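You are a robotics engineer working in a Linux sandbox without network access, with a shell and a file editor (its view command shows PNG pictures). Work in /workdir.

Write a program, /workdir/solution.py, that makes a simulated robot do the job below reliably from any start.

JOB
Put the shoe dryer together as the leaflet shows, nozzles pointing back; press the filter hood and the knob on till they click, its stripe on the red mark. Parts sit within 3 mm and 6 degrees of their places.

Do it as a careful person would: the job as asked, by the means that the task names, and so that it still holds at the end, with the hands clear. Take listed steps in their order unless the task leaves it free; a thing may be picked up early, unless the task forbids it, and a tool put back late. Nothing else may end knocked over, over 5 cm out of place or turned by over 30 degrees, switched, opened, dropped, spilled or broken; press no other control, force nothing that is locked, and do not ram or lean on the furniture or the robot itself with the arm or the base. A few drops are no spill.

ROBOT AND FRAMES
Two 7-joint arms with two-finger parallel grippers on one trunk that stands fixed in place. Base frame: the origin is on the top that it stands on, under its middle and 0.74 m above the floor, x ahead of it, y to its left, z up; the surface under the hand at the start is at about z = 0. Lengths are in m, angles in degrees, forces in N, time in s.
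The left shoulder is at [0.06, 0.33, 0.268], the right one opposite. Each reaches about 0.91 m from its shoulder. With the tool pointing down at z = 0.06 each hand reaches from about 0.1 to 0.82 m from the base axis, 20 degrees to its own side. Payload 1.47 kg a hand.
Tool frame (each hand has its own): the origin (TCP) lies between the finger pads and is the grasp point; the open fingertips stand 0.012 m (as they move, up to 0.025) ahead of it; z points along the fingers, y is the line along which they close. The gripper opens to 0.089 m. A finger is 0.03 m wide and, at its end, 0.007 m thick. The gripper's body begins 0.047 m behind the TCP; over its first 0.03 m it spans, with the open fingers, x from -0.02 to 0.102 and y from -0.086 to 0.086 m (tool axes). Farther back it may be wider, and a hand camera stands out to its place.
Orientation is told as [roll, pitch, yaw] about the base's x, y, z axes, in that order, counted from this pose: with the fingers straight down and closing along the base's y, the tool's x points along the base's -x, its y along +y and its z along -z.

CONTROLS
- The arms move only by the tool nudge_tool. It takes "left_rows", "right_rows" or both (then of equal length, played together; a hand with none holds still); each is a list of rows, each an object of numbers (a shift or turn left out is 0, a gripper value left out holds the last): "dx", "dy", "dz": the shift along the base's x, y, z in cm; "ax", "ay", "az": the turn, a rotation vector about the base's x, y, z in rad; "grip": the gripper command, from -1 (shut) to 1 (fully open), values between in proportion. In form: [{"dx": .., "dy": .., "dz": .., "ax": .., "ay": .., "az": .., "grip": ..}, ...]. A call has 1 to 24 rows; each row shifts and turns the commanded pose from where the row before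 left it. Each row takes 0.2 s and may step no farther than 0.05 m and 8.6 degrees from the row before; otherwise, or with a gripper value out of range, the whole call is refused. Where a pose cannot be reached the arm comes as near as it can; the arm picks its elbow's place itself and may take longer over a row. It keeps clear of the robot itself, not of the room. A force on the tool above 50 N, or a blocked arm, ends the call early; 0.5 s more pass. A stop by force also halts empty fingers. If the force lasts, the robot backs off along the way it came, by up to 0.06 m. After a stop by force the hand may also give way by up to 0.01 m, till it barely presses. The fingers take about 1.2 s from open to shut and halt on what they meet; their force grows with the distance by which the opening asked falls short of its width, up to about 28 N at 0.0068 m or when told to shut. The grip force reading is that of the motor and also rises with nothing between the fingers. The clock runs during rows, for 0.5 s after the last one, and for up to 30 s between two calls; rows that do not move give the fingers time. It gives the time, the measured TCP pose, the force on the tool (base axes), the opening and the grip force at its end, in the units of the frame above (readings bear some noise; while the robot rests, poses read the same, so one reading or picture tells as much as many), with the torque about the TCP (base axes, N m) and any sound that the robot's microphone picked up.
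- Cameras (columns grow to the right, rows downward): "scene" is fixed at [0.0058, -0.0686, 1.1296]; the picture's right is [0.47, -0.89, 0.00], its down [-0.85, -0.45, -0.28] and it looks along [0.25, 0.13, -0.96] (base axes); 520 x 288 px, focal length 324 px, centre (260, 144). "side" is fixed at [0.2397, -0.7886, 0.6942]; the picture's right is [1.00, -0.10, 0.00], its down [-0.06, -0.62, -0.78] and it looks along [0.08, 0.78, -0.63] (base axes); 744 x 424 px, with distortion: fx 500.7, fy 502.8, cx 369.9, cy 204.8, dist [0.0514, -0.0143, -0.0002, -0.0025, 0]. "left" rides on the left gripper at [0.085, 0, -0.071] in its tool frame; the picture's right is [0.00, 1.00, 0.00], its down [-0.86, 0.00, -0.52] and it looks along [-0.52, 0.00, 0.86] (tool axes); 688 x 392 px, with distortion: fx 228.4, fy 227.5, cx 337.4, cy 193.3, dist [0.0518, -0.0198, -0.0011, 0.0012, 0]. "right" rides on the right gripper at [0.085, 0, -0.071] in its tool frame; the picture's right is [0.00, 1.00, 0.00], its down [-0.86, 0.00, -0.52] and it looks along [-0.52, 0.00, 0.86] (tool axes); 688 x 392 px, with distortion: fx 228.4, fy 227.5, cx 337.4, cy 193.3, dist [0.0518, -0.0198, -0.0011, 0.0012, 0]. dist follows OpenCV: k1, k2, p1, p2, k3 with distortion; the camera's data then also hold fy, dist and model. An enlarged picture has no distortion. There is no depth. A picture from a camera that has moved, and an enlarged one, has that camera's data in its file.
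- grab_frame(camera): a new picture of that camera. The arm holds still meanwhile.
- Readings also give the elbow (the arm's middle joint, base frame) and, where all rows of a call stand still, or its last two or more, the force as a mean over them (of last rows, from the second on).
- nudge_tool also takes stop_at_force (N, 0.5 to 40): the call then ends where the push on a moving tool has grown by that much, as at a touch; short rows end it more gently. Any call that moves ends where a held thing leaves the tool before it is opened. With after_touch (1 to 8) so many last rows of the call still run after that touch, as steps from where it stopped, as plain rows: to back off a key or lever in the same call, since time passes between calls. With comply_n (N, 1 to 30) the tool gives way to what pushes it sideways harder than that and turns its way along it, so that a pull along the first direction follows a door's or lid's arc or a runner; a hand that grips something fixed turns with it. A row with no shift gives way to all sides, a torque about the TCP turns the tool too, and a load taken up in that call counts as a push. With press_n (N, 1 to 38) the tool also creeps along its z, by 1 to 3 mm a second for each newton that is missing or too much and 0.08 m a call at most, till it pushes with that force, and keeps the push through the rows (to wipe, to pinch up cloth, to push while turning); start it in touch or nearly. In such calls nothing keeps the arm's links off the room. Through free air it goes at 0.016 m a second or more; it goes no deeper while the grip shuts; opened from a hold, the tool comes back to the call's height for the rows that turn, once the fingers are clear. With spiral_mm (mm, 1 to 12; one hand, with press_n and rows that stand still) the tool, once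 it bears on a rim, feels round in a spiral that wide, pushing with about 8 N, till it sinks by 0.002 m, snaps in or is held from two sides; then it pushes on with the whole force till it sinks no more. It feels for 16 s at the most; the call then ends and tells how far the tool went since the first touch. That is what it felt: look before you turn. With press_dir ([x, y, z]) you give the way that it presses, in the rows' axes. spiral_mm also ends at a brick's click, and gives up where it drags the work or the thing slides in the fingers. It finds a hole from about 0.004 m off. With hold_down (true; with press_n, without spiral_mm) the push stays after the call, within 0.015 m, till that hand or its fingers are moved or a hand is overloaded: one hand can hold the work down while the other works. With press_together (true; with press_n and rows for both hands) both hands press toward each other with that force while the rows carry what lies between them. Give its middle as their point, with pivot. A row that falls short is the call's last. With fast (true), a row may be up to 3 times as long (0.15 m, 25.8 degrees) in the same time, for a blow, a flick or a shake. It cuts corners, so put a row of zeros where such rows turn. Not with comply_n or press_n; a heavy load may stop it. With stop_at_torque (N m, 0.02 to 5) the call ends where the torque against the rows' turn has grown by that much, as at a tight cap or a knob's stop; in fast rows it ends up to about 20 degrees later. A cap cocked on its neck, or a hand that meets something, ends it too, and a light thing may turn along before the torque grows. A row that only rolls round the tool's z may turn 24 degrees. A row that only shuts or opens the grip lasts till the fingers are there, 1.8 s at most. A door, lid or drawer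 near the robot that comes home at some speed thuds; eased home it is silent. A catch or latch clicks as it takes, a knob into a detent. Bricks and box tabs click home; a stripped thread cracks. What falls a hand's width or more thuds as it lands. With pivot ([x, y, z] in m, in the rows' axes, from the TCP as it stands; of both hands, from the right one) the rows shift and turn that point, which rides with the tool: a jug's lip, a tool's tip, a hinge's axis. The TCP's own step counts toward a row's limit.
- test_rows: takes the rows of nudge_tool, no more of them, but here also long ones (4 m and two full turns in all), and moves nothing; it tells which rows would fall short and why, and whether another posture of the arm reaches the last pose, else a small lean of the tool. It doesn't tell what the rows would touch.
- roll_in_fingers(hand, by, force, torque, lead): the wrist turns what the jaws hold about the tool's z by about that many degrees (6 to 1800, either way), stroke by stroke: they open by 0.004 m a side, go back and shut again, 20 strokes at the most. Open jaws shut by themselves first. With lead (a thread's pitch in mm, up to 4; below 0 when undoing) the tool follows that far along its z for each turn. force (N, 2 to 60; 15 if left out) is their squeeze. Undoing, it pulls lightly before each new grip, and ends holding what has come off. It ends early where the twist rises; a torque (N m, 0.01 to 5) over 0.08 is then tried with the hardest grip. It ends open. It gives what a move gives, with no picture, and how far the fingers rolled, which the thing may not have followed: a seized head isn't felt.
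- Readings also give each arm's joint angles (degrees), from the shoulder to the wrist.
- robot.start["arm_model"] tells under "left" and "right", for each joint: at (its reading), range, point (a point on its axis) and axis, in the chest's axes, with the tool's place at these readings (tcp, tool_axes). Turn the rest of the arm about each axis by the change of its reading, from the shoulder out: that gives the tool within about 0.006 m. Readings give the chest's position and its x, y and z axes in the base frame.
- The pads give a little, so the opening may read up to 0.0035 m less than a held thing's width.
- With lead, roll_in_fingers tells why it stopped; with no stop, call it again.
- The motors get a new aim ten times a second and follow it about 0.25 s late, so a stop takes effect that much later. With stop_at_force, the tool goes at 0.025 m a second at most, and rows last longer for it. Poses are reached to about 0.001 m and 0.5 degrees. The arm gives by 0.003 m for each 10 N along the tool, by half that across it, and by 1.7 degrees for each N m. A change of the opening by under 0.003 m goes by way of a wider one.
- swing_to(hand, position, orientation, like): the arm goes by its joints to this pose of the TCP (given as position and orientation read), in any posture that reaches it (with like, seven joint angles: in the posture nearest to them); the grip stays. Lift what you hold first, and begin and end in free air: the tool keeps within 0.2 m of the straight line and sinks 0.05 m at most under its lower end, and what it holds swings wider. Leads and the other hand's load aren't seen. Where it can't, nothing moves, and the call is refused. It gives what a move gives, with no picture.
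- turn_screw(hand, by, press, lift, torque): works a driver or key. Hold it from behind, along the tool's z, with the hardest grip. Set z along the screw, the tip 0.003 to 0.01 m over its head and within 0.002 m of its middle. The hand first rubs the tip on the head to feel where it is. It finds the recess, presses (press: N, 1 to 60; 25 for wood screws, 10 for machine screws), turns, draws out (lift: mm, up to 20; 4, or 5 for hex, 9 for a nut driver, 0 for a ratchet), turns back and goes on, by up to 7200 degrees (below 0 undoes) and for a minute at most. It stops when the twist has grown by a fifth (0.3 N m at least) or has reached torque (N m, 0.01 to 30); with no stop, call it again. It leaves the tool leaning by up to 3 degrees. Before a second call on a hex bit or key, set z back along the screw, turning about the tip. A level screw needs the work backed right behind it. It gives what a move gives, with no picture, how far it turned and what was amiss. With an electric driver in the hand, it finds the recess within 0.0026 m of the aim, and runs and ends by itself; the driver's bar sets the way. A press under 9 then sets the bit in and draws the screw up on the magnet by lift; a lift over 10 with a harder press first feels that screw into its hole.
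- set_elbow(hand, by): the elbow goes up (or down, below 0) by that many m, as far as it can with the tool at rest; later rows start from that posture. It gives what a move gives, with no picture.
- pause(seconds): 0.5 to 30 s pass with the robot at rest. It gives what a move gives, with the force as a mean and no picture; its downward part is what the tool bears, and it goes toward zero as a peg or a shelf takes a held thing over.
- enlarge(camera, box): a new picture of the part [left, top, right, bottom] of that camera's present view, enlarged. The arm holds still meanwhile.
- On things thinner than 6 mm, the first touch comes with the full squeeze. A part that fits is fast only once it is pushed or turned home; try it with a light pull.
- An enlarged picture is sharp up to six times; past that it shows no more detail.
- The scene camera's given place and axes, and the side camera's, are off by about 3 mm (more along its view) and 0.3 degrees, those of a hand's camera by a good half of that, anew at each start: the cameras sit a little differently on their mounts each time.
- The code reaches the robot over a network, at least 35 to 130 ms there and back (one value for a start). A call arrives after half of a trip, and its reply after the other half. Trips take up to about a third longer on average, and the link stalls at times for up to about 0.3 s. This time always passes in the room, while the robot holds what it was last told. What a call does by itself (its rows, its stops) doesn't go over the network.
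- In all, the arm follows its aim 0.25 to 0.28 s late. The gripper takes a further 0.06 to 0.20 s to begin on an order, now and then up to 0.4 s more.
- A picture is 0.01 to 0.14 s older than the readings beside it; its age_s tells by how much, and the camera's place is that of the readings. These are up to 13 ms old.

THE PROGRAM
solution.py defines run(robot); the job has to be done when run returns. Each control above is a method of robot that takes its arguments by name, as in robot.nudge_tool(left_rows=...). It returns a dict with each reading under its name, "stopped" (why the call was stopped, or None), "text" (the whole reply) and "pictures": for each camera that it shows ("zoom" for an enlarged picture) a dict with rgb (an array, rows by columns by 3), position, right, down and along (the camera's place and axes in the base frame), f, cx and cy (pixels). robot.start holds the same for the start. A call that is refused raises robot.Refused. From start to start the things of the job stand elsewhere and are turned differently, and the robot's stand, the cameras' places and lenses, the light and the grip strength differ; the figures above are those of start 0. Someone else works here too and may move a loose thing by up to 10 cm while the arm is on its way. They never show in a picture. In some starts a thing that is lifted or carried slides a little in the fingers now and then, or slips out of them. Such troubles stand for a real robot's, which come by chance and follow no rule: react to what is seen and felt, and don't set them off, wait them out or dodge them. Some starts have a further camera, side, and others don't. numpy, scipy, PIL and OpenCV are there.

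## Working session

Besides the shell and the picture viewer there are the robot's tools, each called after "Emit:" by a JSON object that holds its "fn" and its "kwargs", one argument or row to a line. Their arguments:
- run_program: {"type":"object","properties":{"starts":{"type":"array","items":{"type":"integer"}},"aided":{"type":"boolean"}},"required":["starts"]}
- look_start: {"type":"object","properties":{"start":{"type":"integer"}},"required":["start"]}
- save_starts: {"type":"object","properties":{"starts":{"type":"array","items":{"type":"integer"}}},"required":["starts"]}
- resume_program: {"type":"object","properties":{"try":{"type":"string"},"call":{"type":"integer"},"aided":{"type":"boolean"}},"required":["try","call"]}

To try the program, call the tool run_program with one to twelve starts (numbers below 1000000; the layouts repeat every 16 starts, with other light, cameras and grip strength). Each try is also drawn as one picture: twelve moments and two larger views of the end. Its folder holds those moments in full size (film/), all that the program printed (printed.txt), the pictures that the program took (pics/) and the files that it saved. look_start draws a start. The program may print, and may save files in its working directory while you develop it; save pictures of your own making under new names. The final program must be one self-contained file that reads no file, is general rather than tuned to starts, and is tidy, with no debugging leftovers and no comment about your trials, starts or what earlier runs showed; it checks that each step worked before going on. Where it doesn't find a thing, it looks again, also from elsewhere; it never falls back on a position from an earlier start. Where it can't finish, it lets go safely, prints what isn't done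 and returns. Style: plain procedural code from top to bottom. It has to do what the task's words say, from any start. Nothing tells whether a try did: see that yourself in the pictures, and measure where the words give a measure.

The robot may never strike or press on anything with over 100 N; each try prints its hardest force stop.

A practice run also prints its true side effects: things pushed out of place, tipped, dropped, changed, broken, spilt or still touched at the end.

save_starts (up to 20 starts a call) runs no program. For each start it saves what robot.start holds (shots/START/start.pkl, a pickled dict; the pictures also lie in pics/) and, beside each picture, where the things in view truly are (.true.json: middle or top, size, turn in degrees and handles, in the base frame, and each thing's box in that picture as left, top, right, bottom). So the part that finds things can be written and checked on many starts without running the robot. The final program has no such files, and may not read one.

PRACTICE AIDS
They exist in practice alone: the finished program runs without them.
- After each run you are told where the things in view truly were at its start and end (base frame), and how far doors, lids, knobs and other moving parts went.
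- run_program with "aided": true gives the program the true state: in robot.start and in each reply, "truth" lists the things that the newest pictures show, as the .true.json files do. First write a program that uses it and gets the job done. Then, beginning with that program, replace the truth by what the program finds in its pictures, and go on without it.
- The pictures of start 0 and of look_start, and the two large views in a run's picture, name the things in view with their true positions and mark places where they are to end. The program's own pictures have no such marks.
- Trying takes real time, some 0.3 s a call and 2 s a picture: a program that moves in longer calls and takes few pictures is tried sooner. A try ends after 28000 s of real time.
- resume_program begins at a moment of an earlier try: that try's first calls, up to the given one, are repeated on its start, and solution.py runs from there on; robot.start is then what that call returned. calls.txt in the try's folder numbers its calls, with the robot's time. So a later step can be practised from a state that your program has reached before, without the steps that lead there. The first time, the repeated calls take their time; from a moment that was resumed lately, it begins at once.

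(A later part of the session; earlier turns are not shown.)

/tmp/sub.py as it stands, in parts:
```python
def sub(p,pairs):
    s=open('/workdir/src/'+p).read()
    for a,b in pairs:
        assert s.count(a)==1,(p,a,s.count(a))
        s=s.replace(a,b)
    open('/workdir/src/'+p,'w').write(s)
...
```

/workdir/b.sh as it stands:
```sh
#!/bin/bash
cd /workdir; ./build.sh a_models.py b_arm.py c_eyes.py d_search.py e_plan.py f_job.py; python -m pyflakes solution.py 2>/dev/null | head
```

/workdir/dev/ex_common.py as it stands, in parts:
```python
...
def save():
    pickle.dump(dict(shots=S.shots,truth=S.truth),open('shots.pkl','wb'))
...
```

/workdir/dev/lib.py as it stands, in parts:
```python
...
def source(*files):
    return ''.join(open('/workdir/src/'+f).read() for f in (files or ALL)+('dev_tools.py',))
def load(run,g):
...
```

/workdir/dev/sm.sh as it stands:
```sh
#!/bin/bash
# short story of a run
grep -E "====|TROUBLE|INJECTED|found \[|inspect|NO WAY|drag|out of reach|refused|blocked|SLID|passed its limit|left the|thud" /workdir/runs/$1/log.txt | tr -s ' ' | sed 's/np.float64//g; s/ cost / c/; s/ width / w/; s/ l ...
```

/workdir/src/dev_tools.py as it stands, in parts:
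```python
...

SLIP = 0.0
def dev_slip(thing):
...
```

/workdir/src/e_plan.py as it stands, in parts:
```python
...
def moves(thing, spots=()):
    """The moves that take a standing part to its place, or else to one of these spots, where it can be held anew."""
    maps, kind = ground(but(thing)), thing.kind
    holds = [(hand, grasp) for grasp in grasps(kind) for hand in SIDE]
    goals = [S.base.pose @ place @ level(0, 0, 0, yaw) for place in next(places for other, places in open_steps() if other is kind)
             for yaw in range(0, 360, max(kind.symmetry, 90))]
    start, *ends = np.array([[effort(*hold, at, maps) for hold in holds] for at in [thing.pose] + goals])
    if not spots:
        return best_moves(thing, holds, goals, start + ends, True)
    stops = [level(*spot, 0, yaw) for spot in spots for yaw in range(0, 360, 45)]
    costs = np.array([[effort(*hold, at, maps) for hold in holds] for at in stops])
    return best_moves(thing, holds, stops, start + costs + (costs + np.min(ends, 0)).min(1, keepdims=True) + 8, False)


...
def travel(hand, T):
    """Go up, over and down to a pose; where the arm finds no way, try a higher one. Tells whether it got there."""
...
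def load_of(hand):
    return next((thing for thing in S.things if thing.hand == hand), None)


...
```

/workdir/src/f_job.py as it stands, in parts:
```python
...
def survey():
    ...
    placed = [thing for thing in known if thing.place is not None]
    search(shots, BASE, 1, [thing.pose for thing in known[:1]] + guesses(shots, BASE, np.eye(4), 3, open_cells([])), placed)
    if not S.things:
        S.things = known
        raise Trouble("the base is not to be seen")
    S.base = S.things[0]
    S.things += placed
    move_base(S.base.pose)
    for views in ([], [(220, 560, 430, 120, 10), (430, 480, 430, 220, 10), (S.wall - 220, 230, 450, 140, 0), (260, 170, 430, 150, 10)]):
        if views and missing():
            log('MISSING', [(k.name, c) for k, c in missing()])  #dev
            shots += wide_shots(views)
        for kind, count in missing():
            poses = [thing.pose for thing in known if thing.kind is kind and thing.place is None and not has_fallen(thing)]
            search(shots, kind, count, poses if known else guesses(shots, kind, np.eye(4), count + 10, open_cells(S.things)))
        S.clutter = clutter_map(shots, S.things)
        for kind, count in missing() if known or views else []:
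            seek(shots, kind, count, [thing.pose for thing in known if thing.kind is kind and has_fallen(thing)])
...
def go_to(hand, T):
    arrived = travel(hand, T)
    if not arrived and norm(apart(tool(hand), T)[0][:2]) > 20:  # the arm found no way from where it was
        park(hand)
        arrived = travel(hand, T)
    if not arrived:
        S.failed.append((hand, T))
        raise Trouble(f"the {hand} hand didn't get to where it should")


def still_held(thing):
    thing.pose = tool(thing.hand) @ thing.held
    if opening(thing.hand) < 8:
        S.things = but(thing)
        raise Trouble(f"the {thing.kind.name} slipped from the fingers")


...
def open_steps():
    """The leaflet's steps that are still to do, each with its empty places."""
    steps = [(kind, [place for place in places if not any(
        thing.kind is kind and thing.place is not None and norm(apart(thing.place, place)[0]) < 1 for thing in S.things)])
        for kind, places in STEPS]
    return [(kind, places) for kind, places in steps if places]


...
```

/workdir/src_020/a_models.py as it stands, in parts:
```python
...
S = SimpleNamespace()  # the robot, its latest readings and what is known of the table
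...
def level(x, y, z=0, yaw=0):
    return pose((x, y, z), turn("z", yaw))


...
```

```bash
cd /workdir; ls runs | tail -9; python dev/ev.py 022 140 | grep -v "travel" | cut -c1-165 | head -90
```

```text
021_start37
022_start36
022_start38
022_start39
022_start40
022_start41
022_start42
022_start43
022_start44
### 022_start36 [512 867s]    
   long tube right  [233 402s] held 0.74 0.76 0.7 SLID [-0.2 0. 2.3 0. -0.2 -0. ] 34.0 E(0 0 0|0)
   long tube left   [263 449s] held 0.54 0.73 0.68 SLID [ 0.1 -0. 2.6 0. 0.1 0. ] 33.9 E(1 0 0|0)
   short tube right [307 529s] ==== short tube right cost 10.12 lean -10 width 34 final False [ 422.3 -423.8] [ 548. -368. 0. 0. 0. -90.]
   short tube right [325 556s] held 0.32 0.7 0.64 SLID [-0.5 0. 3.2 0. -0.5 0. ] 34.1 E(-1 0 0|0)
   nozzle right     [414 707s] base [ 0.7 -0.2 -0.1] 0.06 1334 E(0 0 2|0)
   nozzle right     [423 724s] base [ 0.5 -0.8 -0.2] 0.21 1352 E(-1 0 2|0)
   nozzle right     [474 809s] held 0.65 0.66 0.63 SLID [-1. 0. 0. -0. -0.3 -0. ] 40.1 E(0 0 -1|0 tilt3)
   nozzle right     [508 859s] check [-0.2 0. 1. 0. -0.2 0.3] 0.74 cartridge 232 E(0 -1 0|3)
### 022_start38 [486 839s]    
   filter left      [113 222s] pushed off [ 0.2 -0.2 0.2] F [-0.6, 0.2, 0.6] [0.06, -0.02, 0.03] 39.8
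   nozzle right     [482 832s] check [-0.3 -0.2 1.5 -0.3 0.8 -1.8] 0.74 cartridge 260 E(0 0 0|-12)
### 022_start39 [484 798s]    
   short tube left  [298 501s] held 0.7 0.72 0.66 SLID [ 0.1 0. 0.2 -0. 0.3 -0. ] 48.2 E(0 0 -1|0)
   nozzle left      [358 603s] held 0.48 0.43 0.52 SLID [-1.4 -0.1 -3.2 -0. 4.2 -0.7] 39.3 E(0 -2 1|0 tilt2)
   nozzle left      [365 616s] pushed off [ 0.3 -0.7 2.4] F [-0.7, -0.4, 0.2] [-0.08, 0.0, 0.02] 39.3
   nozzle left      [366 616s] held 0.62 0.65 0.7 SLID [ 1.8 -0.2 1.8 -0. 0.3 -0.6] 39.3 E(0 -1 0|1)
   nozzle left      [370 621s] base [-0. 0. 0.] 0.0 0 E(0 -1 2|0)
### 022_start40 [530 912s]    
   filter left      [102 194s] swing refused sag 0 dev 14 [ 37. -43. 1. 162. 13. 77. -150.] [ 60. -5. -9. 132. -14. 69. 147.]
   filter left      [103 196s] swing refused sag 0 dev 16 [ 36. -46. 0. 144. 12. 99. -146.] [ 42. -11. 9. 119. -11. 88. 141.]
   filter left      [104 199s] swing refused sag 0 dev 12 [ 37. -41. -1. 121. 12. 116. -142.] [ 45. -9. 7. 97. -12. 107. 138.]
   long tube left   [271 478s] held 0.31 0.62 0.56 SLID [-0. -0. 24.6 0. 0.2 -0. ] 34.0 E(-1 0 0|0)
   long tube left   [273 478s] base [-0.2 0.1 0.2] 0.34 2274 E(0 0 2|1)
   long tube left   [282 492s] base [-0.1 -0.4 -0.1] 0.33 2342 E(-1 0 2|0)
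   short tube right [315 541s] ==== short tube right cost 13.7 lean 0 width 34 final False [488.8 66.7] [ 474. -330. 0. 0. 0. -90.]
   short tube right [357 636s] held 0.34 0.68 0.61 SLID [ 0.2 0. 3.1 -0. 0.1 -0. ] 48.0 E(0 -1 0|0)
   short tube right [364 646s] pushed off [ 0.3 -0.2 17.1] F [-1.7, 0.0, 0.5] [-0.09, 0.03, -0.03] 48.0
   nozzle left      [403 702s] base [-0.2 0.4 0. ] -0.02 1440 E(0 0 2|0)
   nozzle left      [412 719s] base [-0. 0.3 0.2] 0.11 1364 E(0 0 2|1)
### 022_start41 [476 801s]    
   filter left      [112 204s] pushed off [-0. 0. 0.1] F [0.1, 0.1, 1.0] [-0.01, -0.02, 0.03] 39.9
   nozzle left      [472 794s] check [ 0.1 0.6 1.2 -0.2 -0.3 0.6] 0.72 cartridge 259 E(0 1 0|4)
### 022_start42 [494 838s]    
   cartridge left   [181 326s] pushed off [ 0. -0. 0.] F [-0.8, -0.7, 1.4] [-0.02, -0.01, 0.02] 25.1
   short tube left  [309 533s] pushed off [ 0.7 -1.7 0.2] F [-1.8, -0.4, 1.4] [0.0, 0.05, 0.0] 48.4
   short tube left  [310 533s] held 0.64 0.68 0.62 SLID [ 0.3 -0. 0.1 0. 0.5 0. ] 48.4 E(0 -1 -1|0)
   nozzle right     [490 831s] check [ 0.8 0.7 1.9 0.2 -0.1 1.5] 0.7 cartridge 245 E(0 0 0|-10)
### 022_start43 [514 905s]    
   nozzle left      [87 175s] ==== nozzle left cost 14.06 lean 0 width 40 final False [321.3 317.9] [428. 276. 0. 0. 0. 180.]
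   filter left      [128 263s] held 0.48 0.84 0.79 SLID [-0.4 -0. 2. 0. 2.4 0. ] 70.2 E(1 1 0|0 tilt4)
   long tube right  [285 526s] held 0.66 0.69 0.64 SLID [-0.2 0. 0.6 0. -0.2 -0. ] 34.1 E(0 -1 0|0)
   nozzle right     [445 794s] held 0.4 0.41 0.41 SLID [-1.1 -0. -2.4 0. -0.3 0. ] 39.6 E(1 1 0|0 tilt3)
   nozzle left      [510 897s] check [-0.5 0.3 0.3 -0. 0.1 -0.3] 0.71 cartridge 228 E(-1 0 0|-14)
### 022_start44 [500 876s]    
   knob right       [212 386s] pushed off [ 0.1 0. -0.1] F [-0.3, -0.8, -0.1] [0.0, -0.02, 0.0] 31.9
   long tube right  [261 462s] closed 33.7 27.7 [ 0.9 -0.1 0. 0. 0. 2.2] 0.61 E(1 0 -1|3 tilt1)
   long tube right  [274 489s] pushed off [-1. 0.2 17. ] F [2.2, -0.1, 1.4] [-0.02, -0.26, 0.02] 33.7
   short tube right [312 560s] pushed off [0.6 0.1 0.2] F [-0.1, -1.4, 0.4] [-0.04, 0.02, 0.01] 47.9
   nozzle left      [382 676s] base [-0.1 0.4 -0.4] 0.34 1482 E(0 0 2|0)
   nozzle right     [496 868s] check [-0.2 -0.6 1.5 -0.2 0.1 0.5] 0.73 cartridge 241 E(1 0 0|3)
```

```bash
cd /workdir/runs/021_start36; ls pics | wc -l; ls pics | sed -n 1,6p; awk '$2>300 && $2<660' calls.txt | awk '{printf "%s:%d:%s ", $1, $2, substr($4,1,5)} END {print ""}' | fold -w 220; cat pics/$(ls pics | grep json | sed -n 40p) | head -c 700
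```

```text
370
000_left.json
000_left.png
000_right.json
000_right.png
000_scene.json
000_scene.png
170:301:swing 171:302:pause 172:309:nudge 173:311:nudge 174:315:swing 175:316:pause 176:318:nudge 177:319:swing 178:320:pause 179:320:enlar 180:323:swing 181:325:pause 182:325:enlar 183:329:swing 184:330:pause 185:330:en
lar 186:333:swing 187:334:pause 188:334:enlar 189:338:swing 190:339:pause 191:342:nudge 192:343:swing 193:344:pause 194:344:enlar 195:347:swing 196:349:pause 197:349:enlar 198:353:swing 199:354:pause 200:354:enlar 201:35
7:swing 202:358:pause 203:358:enlar 204:362:swing 205:363:pause 206:365:nudge 207:366:swing 208:367:pause 209:367:enlar 210:369:swing 211:371:pause 212:371:enlar 213:373:swing 214:375:pause 215:376:nudge 216:377:swing 21
7:379:pause 218:379:enlar 219:381:swing 220:382:pause 221:382:enlar 222:385:swing 223:386:pause 224:398:nudge 225:402:swing 226:403:pause 227:406:nudge 228:406:enlar 229:406:enlar 230:407:nudge 231:409:nudge 232:412:swin
g 233:414:pause 234:417:swing 235:418:pause 236:418:enlar 237:419:enlar 238:422:test_ 239:422:test_ 240:424:nudge 241:428:swing 242:429:pause 243:433:swing 244:434:pause 245:440:nudge 246:440:enlar 247:442:nudge 248:443:
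nudge 249:446:nudge 250:447:nudge 251:449:nudge 252:449:enlar 253:451:nudge 254:454:nudge 255:456:swing 256:457:pause 257:459:swing 258:460:pause 259:474:nudge 260:474:enlar 261:477:nudge 262:478:nudge 263:480:nudge 264:
481:nudge 265:483:nudge 266:486:nudge 267:488:nudge 268:489:nudge 269:494:swing 270:495:pause 271:497:nudge 272:499:swing 273:500:pause 274:502:nudge 275:502:enlar 276:502:enlar 277:504:nudge 278:505:nudge 279:508:swing 
280:509:pause 281:511:nudge 282:511:enlar 283:511:enlar 284:513:nudge 285:514:nudge 286:519:swing 287:520:pause 288:521:nudge 289:521:enlar 290:521:enlar 291:526:test_ 292:526:test_ 293:529:nudge 294:530:nudge 295:533:sw
ing 296:534:pause 297:541:nudge 298:541:enlar 299:542:nudge 300:544:nudge 301:546:nudge 302:548:nudge 303:548:enlar 304:549:nudge 305:551:nudge 306:553:swing 307:554:pause 308:557:nudge 309:557:enlar 310:558:enlar 311:55
8:enlar 312:560:nudge 313:562:nudge 314:564:nudge 315:566:nudge 316:566:enlar 317:568:nudge 318:570:nudge 319:570:enlar 320:570:enlar 321:574:nudge 322:577:swing 323:578:pause 324:578:test_ 325:579:test_ 326:580:nudge 32
7:583:swing 328:584:pause 329:590:nudge 330:590:enlar 331:592:nudge 332:594:nudge 333:595:nudge 334:597:nudge 335:597:enlar 336:598:nudge 337:600:nudge 338:603:swing 339:604:pause 340:605:enlar 341:605:enlar 342:605:enla
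r 343:607:nudge 344:609:nudge 345:611:nudge 346:613:nudge 347:613:enlar 348:615:nudge 349:616:nudge 350:616:enlar 351:616:enlar 352:621:test_ 353:621:test_ 354:623:nudge 355:625:nudge 356:630:swing 357:631:pause 358:633:
nudge 359:633:enlar 360:634:nudge 361:637:nudge 362:638:nudge 363:640:nudge 364:641:enlar 365:642:nudge 366:644:nudge 367:651:swing 368:652:pause 369:655:nudge 370:655:swing 371:657:pause 
{"position": [0.3251, 0.1466, 0.2141], "right": [0.9974, 0.072, 0.0026], "down": [0.0664, -0.9324, 0.3552], "along": [0.0281, -0.3541, -0.9347], "f": 390.7, "cx": 344.8, "cy": 150.3, "age_s": 0.1}
```

```bash
cd /workdir/runs/021_start36; ls pics | grep -v json | sed -n '50,80p' | tr '\n' ' '; echo; python - <<'E'
import glob,json,numpy as np
for f in sorted(glob.glob('pics/*.json'))[50:80]:
    d=json.load(open(f)); print(f[5:-5],np.round(np.array(d['position'])*1000),d['along'],d['f'])
E
```

```text
235_zoom.png 242_zoom.png 245_zoom.png 251_zoom.png 254_zoom.png 262_zoom.png 263_zoom.png 271_zoom.png 272_zoom.png 282_zoom.png 288_zoom.png 297_zoom.png 313_zoom.png 314_zoom.png 321_zoom.png 322_zoom.png 328_zoom.png 329_zoom.png 338_zoom.png 343_zoom.png 349_zoom.png 350_zoom.png 351_zoom.png 357_zoom.png 360_zoom.png 361_zoom.png 371_zoom.png 377_zoom.png 382_zoom.png 383_zoom.png 384_zoom.png 
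242_zoom [576. 380. 500.] [-0.3628, 0.0027, -0.9318] 213.6
245_zoom [577.  80. 500.] [-0.3621, 0.0042, -0.9322] 213.6
251_zoom [ 573. -380.  500.] [-0.3605, 0.004, -0.9327] 213.6
254_zoom [574. -80. 500.] [-0.3634, 0.0006, -0.9317] 213.6
262_zoom [ 495. -298.  206.] [0.6429, 0.2375, -0.7282] 213.6
263_zoom [ 495. -298.  206.] [0.643, 0.2375, -0.7282] 1179.8
271_zoom [ 445. -157.  264.] [0.6416, -0.2324, -0.7309] 213.6
272_zoom [ 445. -157.  264.] [0.6416, -0.2324, -0.7309] 1340.8
282_zoom [ 525. -276.  115.] [0.8298, 0.2476, -0.5] 564.6
288_zoom [ 542. -265.   60.] [0.8296, 0.2544, -0.497] 746.5
297_zoom [163. 111. 182.] [0.4858, -0.0028, -0.874] 639.7
313_zoom [386. 111. 209.] [-0.6872, 0.0019, -0.7264] 213.6
314_zoom [386. 111. 209.] [-0.6872, 0.0018, -0.7265] 1134.9
321_zoom [117. -45. 209.] [0.3407, 0.592, -0.7305] 213.6
322_zoom [117. -45. 209.] [0.3406, 0.5919, -0.7305] 1230.1
328_zoom [147. 210. 253.] [0.2166, -0.3821, -0.8984] 213.6
329_zoom [147. 210. 253.] [0.2167, -0.3822, -0.8984] 1179.8
338_zoom [289. 104. 156.] [-0.5164, 0.0413, -0.8554] 439.7
343_zoom [289.  95. 115.] [-0.5088, 0.099, -0.8552] 531.7
349_zoom [408.  23. 223.] [-0.4289, -0.2873, -0.8564] 459.1
350_zoom [408.  23. 223.] [-0.429, -0.2873, -0.8563] 213.6
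351_zoom [408.  23. 223.] [-0.429, -0.2873, -0.8563] 469.4
357_zoom [409.  24. 171.] [-0.4273, -0.2892, -0.8566] 459.1
360_zoom [409.  23. 216.] [-0.4271, -0.2891, -0.8568] 213.6
361_zoom [409.  23. 216.] [-0.4272, -0.2892, -0.8568] 452.8
371_zoom [253. -88. 132.] [-0.5079, -0.1077, -0.8548] 517.5
377_zoom [256. -96.  99.] [-0.5176, -0.0446, -0.8545] 691.1
382_zoom [337. -23. 200.] [0.0401, -0.522, -0.852] 591.5
383_zoom [337. -23. 200.] [0.0401, -0.522, -0.852] 213.6
384_zoom [337. -23. 200.] [0.0401, -0.522, -0.852] 559.3
```

```bash
cd /workdir/runs/021_start36; awk '$2>620 && $2<900' calls.txt | awk '{printf "%s:%d:%s ", $1, $2, substr($4,1,5)} END {print ""}' | fold -w 220;  python - <<'E'
import glob,json,numpy as np
fs=sorted(glob.glob('pics/*.json'))
for f in fs[84:104]:
    d=json.load(open(f)); print(f[5:-5],np.round(np.array(d['position'])*1000),d['along'],d['f'])
from PIL import Image
im=Image.new('RGB',(1400,800))
for i,f in enumerate(fs[90:99]):
    im.paste(Image.open(f[:-4]+'png').convert('RGB').resize((466,266)),(466*(i%3),266*(i//3)))
im.save('/workdir/pics/m.png')
E
```

```text
352:621:test_ 353:621:test_ 354:623:nudge 355:625:nudge 356:630:swing 357:631:pause 358:633:nudge 359:633:enlar 360:634:nudge 361:637:nudge 362:638:nudge 363:640:nudge 364:641:enlar 365:642:nudge 366:644:nudge 367:651:sw
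ing 368:652:pause 369:655:nudge 370:655:swing 371:657:pause 372:663:nudge 373:664:nudge 374:668:swing 375:669:pause 376:671:nudge 377:672:swing 378:673:pause 379:673:enlar 380:676:swing 381:678:pause 382:678:enlar 383:68
2:swing 384:683:pause 385:683:enlar 386:686:swing 387:687:pause 388:687:enlar 389:691:swing 390:692:pause 391:695:nudge 392:696:swing 393:697:pause 394:697:enlar 395:700:swing 396:702:pause 397:702:enlar 398:706:swing 39
9:707:pause 400:707:enlar 401:710:swing 402:711:pause 403:711:enlar 404:715:swing 405:716:pause 406:718:nudge 407:719:swing 408:720:pause 409:721:enlar 410:723:swing 411:724:pause 412:724:enlar 413:726:swing 414:728:paus
e 415:729:nudge 416:731:swing 417:732:pause 418:732:enlar 419:734:swing 420:735:pause 421:735:enlar 422:738:swing 423:739:pause 424:758:nudge 425:760:swing 426:761:pause 427:761:enlar 428:761:enlar 429:763:nudge 430:766:
swing 431:767:pause 432:767:enlar 433:767:enlar 434:772:swing 435:773:pause 436:775:nudge 437:779:swing 438:781:pause 439:781:enlar 440:781:enlar 441:794:swing 442:795:pause 443:795:test_ 444:795:test_ 445:797:nudge 446:
800:swing 447:802:pause 448:802:enlar 449:803:nudge 450:804:nudge 451:807:nudge 452:808:nudge 453:810:nudge 454:810:enlar 455:812:nudge 456:814:nudge 457:816:swing 458:817:pause 459:823:nudge 460:823:enlar 461:827:nudge 
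462:828:nudge 463:829:nudge 464:831:nudge 465:833:nudge 466:835:nudge 467:836:nudge 468:839:nudge 469:841:nudge 470:843:swing 471:844:pause 472:847:nudge 473:847:enlar 474:847:enlar 475:849:nudge 476:850:nudge 477:853:sw
ing 478:854:pause 479:858:nudge 480:859:enlar 481:859:enlar 482:860:nudge 483:862:nudge 484:867:swing 485:868:pause 486:872:nudge 487:872:enlar 488:872:enlar 489:882:swing 490:883:pause 491:883:test_ 492:883:test_ 493:88
6:nudge 494:888:swing 495:889:pause 496:889:enlar 497:891:nudge 498:893:nudge 499:895:nudge 500:897:nudge 501:897:enlar 502:898:nudge 
407_zoom [ 163. -274.  220.] [0.1134, 0.1548, -0.9814] 406.1
423_zoom [332. 441. 551.] [-0.056, 0.0002, -0.9984] 213.6
426_zoom [280. 447. 540.] [0.0015, 0.1948, -0.9809] 213.6
429_zoom [363. 150. 551.] [-0.0579, 0.0049, -0.9983] 213.6
432_zoom [150.  82. 501.] [-0.0504, -0.0918, -0.9945] 213.6
439_zoom [ 329. -439.  550.] [-0.055, 0.001, -0.9985] 213.6
442_zoom [ 279. -450.  540.] [-0.0022, -0.1902, -0.9817] 213.6
445_zoom [ 359. -149.  550.] [-0.0559, -0.0002, -0.9985] 213.6
448_zoom [150. -80. 500.] [-0.0587, 0.0954, -0.9937] 213.6
454_zoom [576. 380. 500.] [-0.3601, 0.0017, -0.9329] 213.6
457_zoom [576.  80. 500.] [-0.3617, 0.0038, -0.9323] 213.6
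464_zoom [ 573. -380.  500.] [-0.363, 0.0056, -0.9318] 213.6
467_zoom [574. -79. 500.] [-0.3588, -0.0001, -0.9335] 213.6
473_zoom [587. -52. 336.] [-0.6831, -0.0019, -0.7304] 213.6
474_zoom [587. -52. 336.] [-0.6831, -0.0019, -0.7304] 494.9
479_zoom [ 321. -206.  335.] [0.3421, 0.591, -0.7306] 213.6
480_zoom [ 321. -206.  335.] [0.3421, 0.591, -0.7306] 545.6
486_zoom [320. 102. 334.] [0.3418, -0.5944, -0.7279] 213.6
487_zoom [320. 102. 334.] [0.3418, -0.5944, -0.7279] 542.4
495_zoom [325. -39. 331.] [0.5122, -0.0841, -0.8547] 411.8
```

View /workdir/pics/m.png

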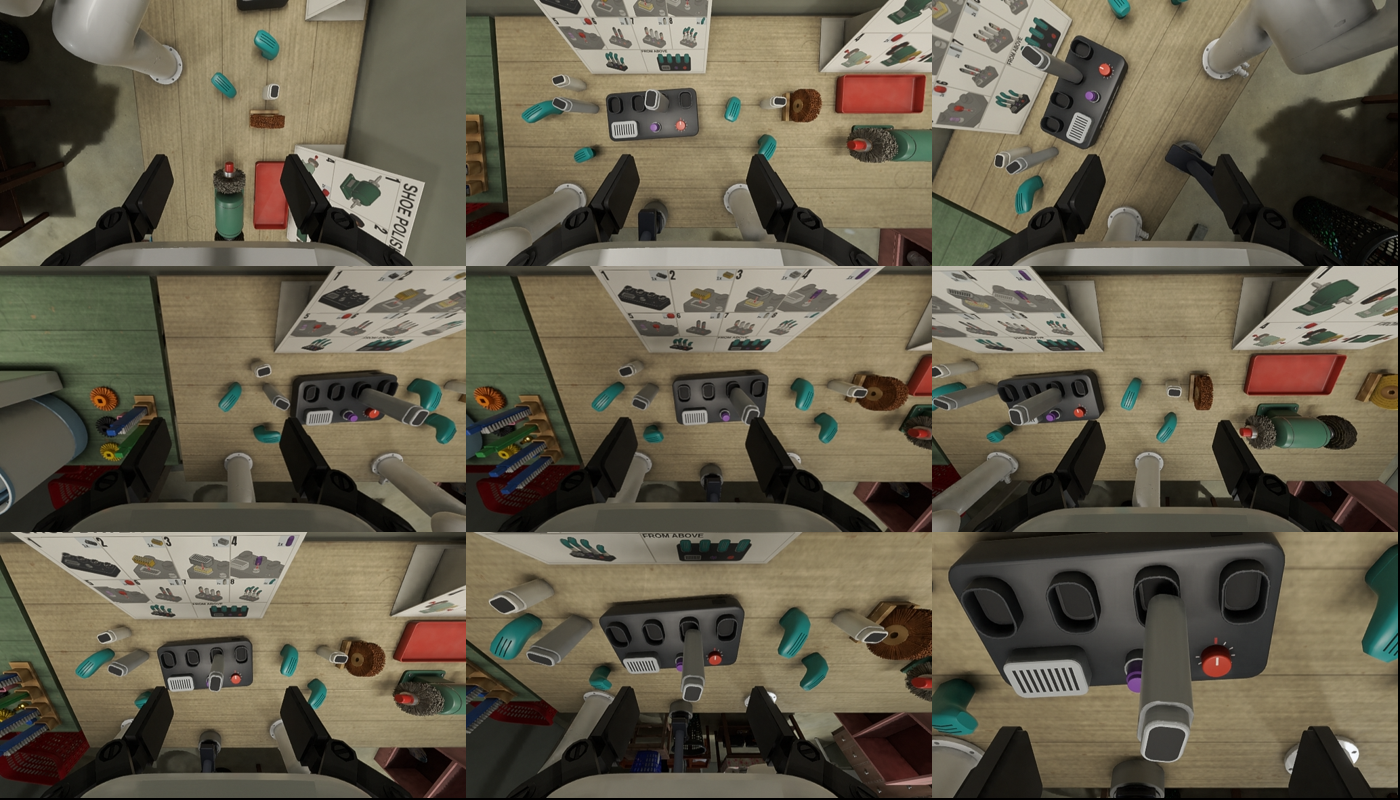

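```bash
cd /workdir/dev; python - <<'E'
from sub import *
sub('f_job.py',[
('''    arrived = travel(hand, T)
    if not arrived and norm''','''    arrived = travel(hand, T)
    if load := load_of(hand):
        still_held(load)
    if not arrived and norm'''),
('''    for views in ([], [(220, 560, 430, 120, 10), (430, 480, 430, 220, 10), (S.wall - 220, 230, 450, 140, 0), (260, 170, 430, 150, 10)]):
''','''    lower_views = [(220, 560, 430, 120, 10), (430, 480, 430, 220, 10), (S.wall - 220, 230, 450, 140, 0), (260, 170, 430, 150, 10)]
    for views in ([], lower_views):
'''),
])
sub('e_plan.py',[
('''    goals = [S.base.pose @ place @ level(0, 0, 0, yaw) for place in next(places for other, places in open_steps() if other is kind)
             for yaw in range(0, 360, max(kind.symmetry, 90))]
''','''    places = next(places for other, places in open_steps() if other is kind)
    goals = [S.base.pose @ place @ level(0, 0, 0, yaw) for place in places for yaw in range(0, 360, max(kind.symmetry, 90))]
''')])
sub('dev_tools.py',[('SLIP = 0.0','SLIP = 0.35')])
E
cd ..; ./b.sh 2>/dev/null
```

```text
ok 0.45
```

Emit:
{"fn": "run_program", "kwargs": {
  "starts": [45,46,47,48,49],
  "aided": true
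}}

```text
start 45: the program ran to its end; ended at 1200 s after 698 calls; force stops 0; side effects: none; picture: runs/023_start45/film.png
truly, at the start (base frame, m): shoe dryer base middle [0.279, -0.035, 0.038], turned -177.0 degrees; short air tube middle [0.534, 0.314, 0.045], turned -10.0 degrees; shoe nozzle middle [0.385, 0.259, 0.043], turned 179.0 degrees; long air tube middle [0.263, 0.417, 0.07], turned 58.0 degrees; shoe nozzle middle [0.136, 0.126, 0.043], turned 136.0 degrees; long air tube middle [0.176, -0.286, 0.07], turned -36.0 degrees; shoe nozzle middle [0.355, -0.224, 0.043], turned 94.0 degrees; short air tube middle [0.466, -0.279, 0.045], turned 127.0 degrees; shoe nozzle middle [0.283, -0.345, 0.043], turned 30.0 degrees; air filter middle [0.271, 0.204, 0.01], turned -102.0 degrees; scent cartridge middle [0.354, -0.387, 0.02], turned 88.0 degrees; filter hood middle [0.379, 0.417, 0.013], turned -5.0 degrees; timer knob middle [0.125, -0.205, 0.009], turned -100.0 degrees; leaflet middle [0.625, -0.115, 0.133], turned -86.0 degrees
truly, at the end (base frame, m): shoe dryer base middle [0.279, -0.035, 0.038], turned -177.0 degrees; short air tube middle [0.398, -0.068, 0.101], turned 3.0 degrees; shoe nozzle middle [0.321, -0.093, 0.224], turned -177.0 degrees; long air tube middle [0.32, -0.073, 0.126], turned 3.0 degrees; shoe nozzle middle [0.244, -0.098, 0.224], turned -177.0 degrees; long air tube middle [0.242, -0.077, 0.126], turned 3.0 degrees; shoe nozzle middle [0.166, -0.101, 0.174], turned -177.0 degrees; short air tube middle [0.164, -0.081, 0.101], turned -177.0 degrees; shoe nozzle middle [0.399, -0.089, 0.174], turned -178.0 degrees; air filter middle [0.365, 0.012, 0.066], turned 3.0 degrees; scent cartridge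 middle [0.265, 0.006, 0.076], turned -133.0 degrees; filter hood middle [0.365, 0.012, 0.069], turned 3.0 degrees; timer knob middle [0.182, 0.002, 0.065], turned -178.0 degrees; new brush middle [0.41, -0.515, 0.063], turned 0.0 degrees; end cap middle [0.285, -0.66, 0.095], turned 90.0 degrees; shaft spacer middle [0.285, -0.68, 0.095], turned 90.0 degrees
Trouble: the nozzle slipped from the fingers

start 46: the program ran to its end; ended at 9248 s after 4709 calls; force stops 0; side effects: none; picture: runs/023_start46/film.png
truly, at the start (base frame, m): shoe dryer base middle [0.35, -0.105, 0.038], turned -90.0 degrees; short air tube middle [0.491, 0.089, 0.045], turned 128.0 degrees; shoe nozzle middle [0.342, 0.33, 0.043], turned 3.0 degrees; long air tube middle [0.472, 0.268, 0.07], turned -158.0 degrees; shoe nozzle middle [0.4, 0.176, 0.043], turned 102.0 degrees; long air tube middle [0.218, -0.164, 0.07], turned 32.0 degrees; shoe nozzle middle [0.416, -0.351, 0.043], turned -48.0 degrees; short air tube middle [0.254, -0.436, 0.045], turned 158.0 degrees; shoe nozzle middle [0.578, -0.491, 0.043], turned -157.0 degrees; air filter middle [0.18, 0.023, 0.01], turned 166.0 degrees; scent cartridge middle [0.504, -0.436, 0.02], turned 49.0 degrees; filter hood middle [0.108, 0.185, 0.013], turned 153.0 degrees; timer knob middle [0.143, -0.241, 0.009], turned -14.0 degrees; leaflet middle [0.642, -0.078, 0.133], turned -91.0 degrees; new brush middle [0.41, -0.615, 0.063], turned 0.0 degrees; wheel cradle middle [0.41, -0.615, 0.013], turned -90.0 degrees
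truly, at the end (base frame, m): shoe dryer base middle [0.35, -0.105, 0.038], turned -90.0 degrees; short air tube middle [0.39, 0.012, 0.101], turned -90.0 degrees; shoe nozzle middle [0.342, 0.33, 0.043], turned 3.0 degrees; long air tube middle [0.39, -0.066, 0.126], turned 90.0 degrees; shoe nozzle middle [0.41, 0.012, 0.174], turned -90.0 degrees; long air tube middle [0.39, -0.144, 0.126], turned -91.0 degrees; shoe nozzle middle [0.338, -0.39, 0.043], turned 90.0 degrees; short air tube middle [0.39, -0.222, 0.101], turned 90.0 degrees; shoe nozzle middle [0.458, -0.17, 0.032], turned 1.0 degrees; air filter middle [0.308, -0.017, 0.066], turned -90.0 degrees; scent cartridge middle [0.308, -0.118, 0.076], turned 31.0 degrees; filter hood middle [0.308, -0.017, 0.069], turned 90.0 degrees; timer knob middle [0.308, -0.2, 0.065], turned -90.0 degrees; lint filter middle [0.266, 0.585, 0.096], turned -90.0 degrees; wall brush middle [0.186, 0.585, 0.096], turned -90.0 degrees; new brush middle [0.41, -0.615, 0.063], turned 0.0 degrees
Trouble: the filter hood slipped from the fingers
Trouble: the cartridge slipped from the fingers
Trouble: the fingers missed the cartridge
Trouble: the fingers missed the cartridge
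Trouble: the short tube slipped from the fingers
Trouble: the nozzle slipped from the fingers
Trouble: the nozzle slipped from the fingers
Trouble: the nozzle didn't follow the fingers
Trouble: the nozzle didn't follow the fingers
Trouble: the parts don't get to their places
Trouble: the parts don't get to their places
Trouble: the parts don't get to their places
Not done: 1 x nozzle
Not done: 2 x nozzle

start 47: the program ran to its end; ended at 1836 s after 945 calls; force stops 0; side effects: none; picture: runs/023_start47/film.png
truly, at the start (base frame, m): shoe dryer base middle [0.35, 0.095, 0.038], turned -90.0 degrees; short air tube middle [0.415, 0.374, 0.045], turned 166.0 degrees; shoe nozzle middle [0.482, 0.234, 0.043], turned -15.0 degrees; long air tube middle [0.486, 0.055, 0.07], turned 74.0 degrees; shoe nozzle middle [0.152, 0.17, 0.043], turned 77.0 degrees; long air tube middle [0.542, -0.166, 0.07], turned 30.0 degrees; shoe nozzle middle [0.152, 0.018, 0.043], turned -66.0 degrees; short air tube middle [0.456, -0.164, 0.045], turned -53.0 degrees; shoe nozzle middle [0.312, -0.181, 0.043], turned 4.0 degrees; air filter middle [0.244, 0.357, 0.01], turned 41.0 degrees; scent cartridge middle [0.405, -0.227, 0.02], turned -137.0 degrees; filter hood middle [0.207, 0.571, 0.013], turned 156.0 degrees; timer knob middle [0.374, -0.287, 0.009], turned 11.0 degrees; leaflet middle [0.638, 0.118, 0.133], turned -88.0 degrees; new brush middle [0.41, -0.415, 0.063], turned 0.0 degrees; wheel cradle middle [0.41, -0.415, 0.013], turned -90.0 degrees
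truly, at the end (base frame, m): shoe dryer base middle [0.35, 0.095, 0.038], turned -90.0 degrees; short air tube middle [0.415, 0.374, 0.045], turned 166.0 degrees; shoe nozzle middle [0.524, 0.469, 0.043], turned -135.0 degrees; long air tube middle [0.486, 0.055, 0.07], turned 74.0 degrees; shoe nozzle middle [0.152, 0.17, 0.043], turned 77.0 degrees; long air tube middle [0.542, -0.166, 0.07], turned 30.0 degrees; shoe nozzle middle [0.152, 0.018, 0.043], turned -66.0 degrees; short air tube middle [0.456, -0.164, 0.045], turned -53.0 degrees; shoe nozzle middle [0.22, -0.069, 0.043], turned -136.0 degrees; air filter middle [0.308, 0.183, 0.066], turned -90.0 degrees; scent cartridge middle [0.308, 0.083, 0.076], turned 17.0 degrees; filter hood middle [0.308, 0.183, 0.069], turned -90.0 degrees; timer knob middle [0.29, 0.464, 0.016], turned -56.0 degrees; end cap middle [0.285, -0.56, 0.095], turned 90.0 degrees; shaft spacer middle [0.285, -0.58, 0.095], turned 90.0 degrees; worn brush middle [0.285, -0.606, 0.095], turned -90.0 degrees
Trouble: the knob is not where it was seen
Trouble: the knob slipped from the fingers
Trouble: the knob slipped from the fingers
Trouble: the fingers missed the knob
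Trouble: the fingers missed the knob
Trouble: the fingers missed the knob
Trouble: the fingers missed the knob
Not done: 1 x knob
Not done: 2 x long tube
Not done: 2 x short tube
Not done: 2 x nozzle
Not done: 2 x nozzle

start 48: the program ran to its end; ended at 3304 s after 1689 calls; force stops 0; side effects: none; picture: runs/023_start48/film.png
truly, at the start (base frame, m): shoe dryer base middle [0.27, 0.039, 0.038], turned 135.0 degrees; short air tube middle [0.331, 0.279, 0.045], turned 39.0 degrees; shoe nozzle middle [0.377, 0.424, 0.043], turned 105.0 degrees; long air tube middle [0.322, 0.501, 0.07], turned -103.0 degrees; shoe nozzle middle [0.426, 0.329, 0.043], turned 77.0 degrees; long air tube middle [0.505, -0.238, 0.07], turned -133.0 degrees; shoe nozzle middle [0.267, -0.193, 0.043], turned -116.0 degrees; short air tube middle [0.299, -0.372, 0.045], turned 24.0 degrees; shoe nozzle middle [0.358, -0.229, 0.043], turned -179.0 degrees; air filter middle [0.173, 0.251, 0.01], turned 164.0 degrees; scent cartridge middle [0.244, -0.266, 0.02], turned 31.0 degrees; filter hood middle [0.636, 0.42, 0.013], turned -82.0 degrees; timer knob middle [0.552, -0.307, 0.009], turned 179.0 degrees; leaflet middle [0.62, 0.091, 0.133], turned -91.0 degrees
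truly, at the end (base frame, m): shoe dryer base middle [0.27, 0.039, 0.038], turned 135.0 degrees; short air tube middle [0.159, 0.094, 0.101], turned 135.0 degrees; shoe nozzle middle [0.255, -0.031, 0.224], turned 136.0 degrees; long air tube middle [0.214, 0.038, 0.126], turned -45.0 degrees; shoe nozzle middle [0.2, 0.024, 0.224], turned 135.0 degrees; long air tube middle [0.27, -0.017, 0.126], turned 136.0 degrees; shoe nozzle middle [0.311, -0.086, 0.174], turned 135.0 degrees; short air tube middle [0.325, -0.071, 0.101], turned 135.0 degrees; shoe nozzle middle [0.144, 0.079, 0.174], turned 134.0 degrees; air filter middle [0.362, 0.007, 0.066], turned 135.0 degrees; scent cartridge middle [0.292, 0.078, 0.076], turned -11.0 degrees; filter hood middle [0.362, 0.007, 0.069], turned -44.0 degrees; timer knob middle [0.233, 0.136, 0.065], turned 135.0 degrees; end cap middle [0.285, -0.61, 0.095], turned 90.0 degrees; shaft spacer middle [0.285, -0.63, 0.095], turned 90.0 degrees; new brush middle [0.41, -0.465, 0.063], turned 0.0 degrees
Trouble: the long tube slipped from the fingers
Trouble: the long tube slipped from the fingers
Trouble: the long tube slipped from the fingers
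Trouble: the long tube slipped from the fingers
Trouble: the short tube slipped from the fingers

start 49: the program ran to its end; ended at 1490 s after 831 calls; force stops 0; side effects: none; picture: runs/023_start49/film.png
truly, at the start (base frame, m): shoe dryer base middle [0.173, 0.075, 0.038], turned 98.0 degrees; short air tube middle [0.457, 0.515, 0.045], turned -158.0 degrees; shoe nozzle middle [0.406, 0.402, 0.043], turned 64.0 degrees; long air tube middle [0.304, 0.582, 0.07], turned 148.0 degrees; shoe nozzle middle [0.255, 0.406, 0.043], turned -60.0 degrees; long air tube middle [0.308, -0.163, 0.07], turned 37.0 degrees; shoe nozzle middle [0.369, -0.044, 0.043], turned 125.0 degrees; short air tube middle [0.411, -0.149, 0.045], turned 28.0 degrees; shoe nozzle middle [0.331, -0.261, 0.043], turned 152.0 degrees; air filter middle [0.222, 0.516, 0.01], turned 106.0 degrees; scent cartridge middle [0.337, 0.134, 0.02], turned 138.0 degrees; filter hood middle [0.025, 0.456, 0.013], turned -33.0 degrees; timer knob middle [0.021, -0.132, 0.009], turned -166.0 degrees; leaflet middle [0.542, 0.135, 0.133], turned -90.0 degrees; wall brush middle [0.086, 0.835, 0.096], turned -90.0 degrees; wall brush middle [0.011, 0.835, 0.096], turned -90.0 degrees
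truly, at the end (base frame, m): shoe dryer base middle [0.173, 0.075, 0.038], turned 98.0 degrees; short air tube middle [0.15, -0.047, 0.101], turned 98.0 degrees; shoe nozzle middle [0.108, 0.104, 0.224], turned 99.0 degrees; long air tube middle [0.139, 0.03, 0.126], turned -82.0 degrees; shoe nozzle middle [0.13, -0.05, 0.174], turned 98.0 degrees; long air tube middle [0.128, 0.108, 0.126], turned 98.0 degrees; shoe nozzle middle [0.097, 0.182, 0.174], turned 98.0 degrees; short air tube middle [0.117, 0.185, 0.101], turned -82.0 degrees; shoe nozzle middle [0.119, 0.027, 0.224], turned 98.0 degrees; air filter middle [0.228, -0.007, 0.066], turned -82.0 degrees; scent cartridge middle [0.214, 0.092, 0.076], turned 60.0 degrees; filter hood middle [0.227, -0.006, 0.069], turned 99.0 degrees; timer knob middle [0.201, 0.175, 0.065], turned 98.0 degrees; end cap middle [0.185, -0.51, 0.095], turned 90.0 degrees; shaft spacer middle [0.185, -0.53, 0.095], turned 90.0 degrees; worn brush middle [0.185, -0.556, 0.095], turned -90.0 degrees
Trouble: the long tube slipped from the fingers
Trouble: the long tube slipped from the fingers
```

```bash
cd /workdir; dev/sm.sh 023_start47 0 99999 150 | tail -42
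```

```text
[174 330s] ==== filter hood left c5.04 l0 w53 [330. 486.] 
[210 395s] ==== cartridge right c0.3 l0 w25 [ 403.3 -229.2] 
[239 439s] ==== knob right c0.09 l0 w32 [ 374.2 -288.8] 
[245 461s] TROUBLE the knob is not where it was seen
[315 591s] inspect knob [ 431.8 -218. 8.7] 3 0.9 [(0.9, 0), (0.76, 0), (0.69, 178), (0.69, 178), (0.54, 76)]
[315 591s] found [ 431.9 -218. 0. 0. 0. 2.3] E(0 0 0|0)
[317 591s] ==== knob right c2.34 l-10 w32 [ 431.9 -218. ] 
[331 627s] nudge_tool heard: thud
[333 631s] INJECTED SLIP knob 99.3 4
[333 631s] TROUBLE the knob slipped from the fingers
[404 760s] inspect knob [ 400.2 -142.9 9.3] 3 0.8 [(0.8, 178), (0.8, 178), (0.7, 4), (0.7, 4), (0.54, 69)]
[404 760s] found [ 400.4 -143. 18.4 -179.4 1.2 17.2] E(0 0 0|-5 tilt180)
[406 760s] ==== nozzle right c52.15 l0 w40 VIA [ 313.2 -201.1] [ 206. -54. 0. 0. 0. -135.]
[436 834s] ==== knob left c43.91 l(180, 150, 10) w32 VIA [ 400.4 -143. ] [300. 463.1 15.9 -90. 90. 0. ]
[481 932s] inspect knob [300. 472. 15.9] 3 0.86 [(0.86, 90), (0.83, 90), (0.82, 90), (0.82, 90), (0.81, 90)]
[481 932s] found [ 300.2 461.9 16.3 105.4 88.8 -164. ] E(0 0 0|-74 tilt90)
[483 932s] ==== knob left c40.14 l(180, 90, 0) w32 VIA [300.2 461.9] [292.3 467.6 15.9 -30. 90. 0. ]
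[500 979s] nudge_tool stopped in row 1 (left hand): the held thing left the tool; the commanded pose is now the measured one
[500 979s] TROUBLE the knob slipped from the fingers
[570 1109s] inspect knob [352.5 516.1 8.4] 3 0.84 [(0.84, 178), (0.84, 178), (0.75, 2), (0.75, 2), (0.59, 69)]
[570 1109s] found [ 352.5 515.9 18.5 -179. 0.1 -164.8] E(0 0 1|-19 tilt180)
[572 1109s] ==== knob left c71.99 l(45, -135, 21) w32 VIA [352.5 515.9] [300. 463.1 15.9 -90. 45. 0. ]
[582 1140s] nudge_tool stopped in row 4 (left hand): the held thing left the tool; the commanded pose is now the measured one
[586 1146s] TROUBLE the fingers missed the knob
[657 1283s] inspect knob [337.5 522.7 8.5] 3 0.81 [(0.81, 178), (0.81, 178), (0.72, 2), (0.71, 3), (0.57, 76)]
[657 1283s] found [338.1 522.6 18.5 179.2 0.6 2.1] E(0 0 1|-180 tilt180)
[659 1283s] ==== knob left c72.8 l(90, 150, 10) w32 VIA [338.1 522.6] [300. 461.1 15.9 90. 0. 180. ]
[705 1398s] inspect knob [300. 470. 15.9] 3 0.85 [(0.85, 89), (0.8, 89), (0.8, 89), (0.8, 89), (0.8, 89)]
[705 1398s] found [299.9 460.6 15.9 -89.5 0.3 0.6] E(0 -1 0|0 tilt90)
[707 1398s] ==== knob left c70.13 l(270, 90, 0) w32 VIA [299.9 460.6] [292.3 465.6 15.9 -90. -0. -60. ]
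[753 1480s] inspect knob [300. 470. 15.9] 3 0.86 [(0.86, 90), (0.81, 90), (0.81, 90), (0.81, 90), (0.81, 90)]
[753 1480s] found [292.5 465.7 15.9 -90.3 1.1 -60.1] E(0 0 0|0 tilt90)
[755 1480s] ==== knob left c21.44 l(270, 60, 21) w32 VIA [292.5 465.7] [300. 470. 0. 0. 0. 0.]
[769 1513s] TROUBLE the fingers missed the knob
[839 1636s] inspect knob [297. 468.1 15.2] 3 0.87 [(0.87, 90), (0.82, 90), (0.82, 90), (0.82, 90), (0.82, 90)]
[839 1636s] found [289.8 464.1 16.2 -90.4 0.9 -59.2] E(-1 0 0|0 tilt90)
[841 1636s] ==== knob left c33.46 l(270, 60, 21) w32 VIA [289.8 464.1] [300. 472. 0. 0. 0. 0.]
[855 1670s] TROUBLE the fingers missed the knob
[925 1796s] inspect knob [293.7 465.9 15. ] 3 0.86 [(0.86, 90), (0.82, 90), (0.81, 90), (0.81, 90), (0.81, 90)]
[925 1796s] found [286.6 461.1 16.3 -91. 1.6 -58.7] E(0 0 0|-1 tilt90)
[927 1796s] ==== knob left c45.47 l(270, 60, 21) w32 VIA [286.6 461.1] [300. 472. 0. 0. 0. 0.]
[941 1830s] TROUBLE the fingers missed the knob
```

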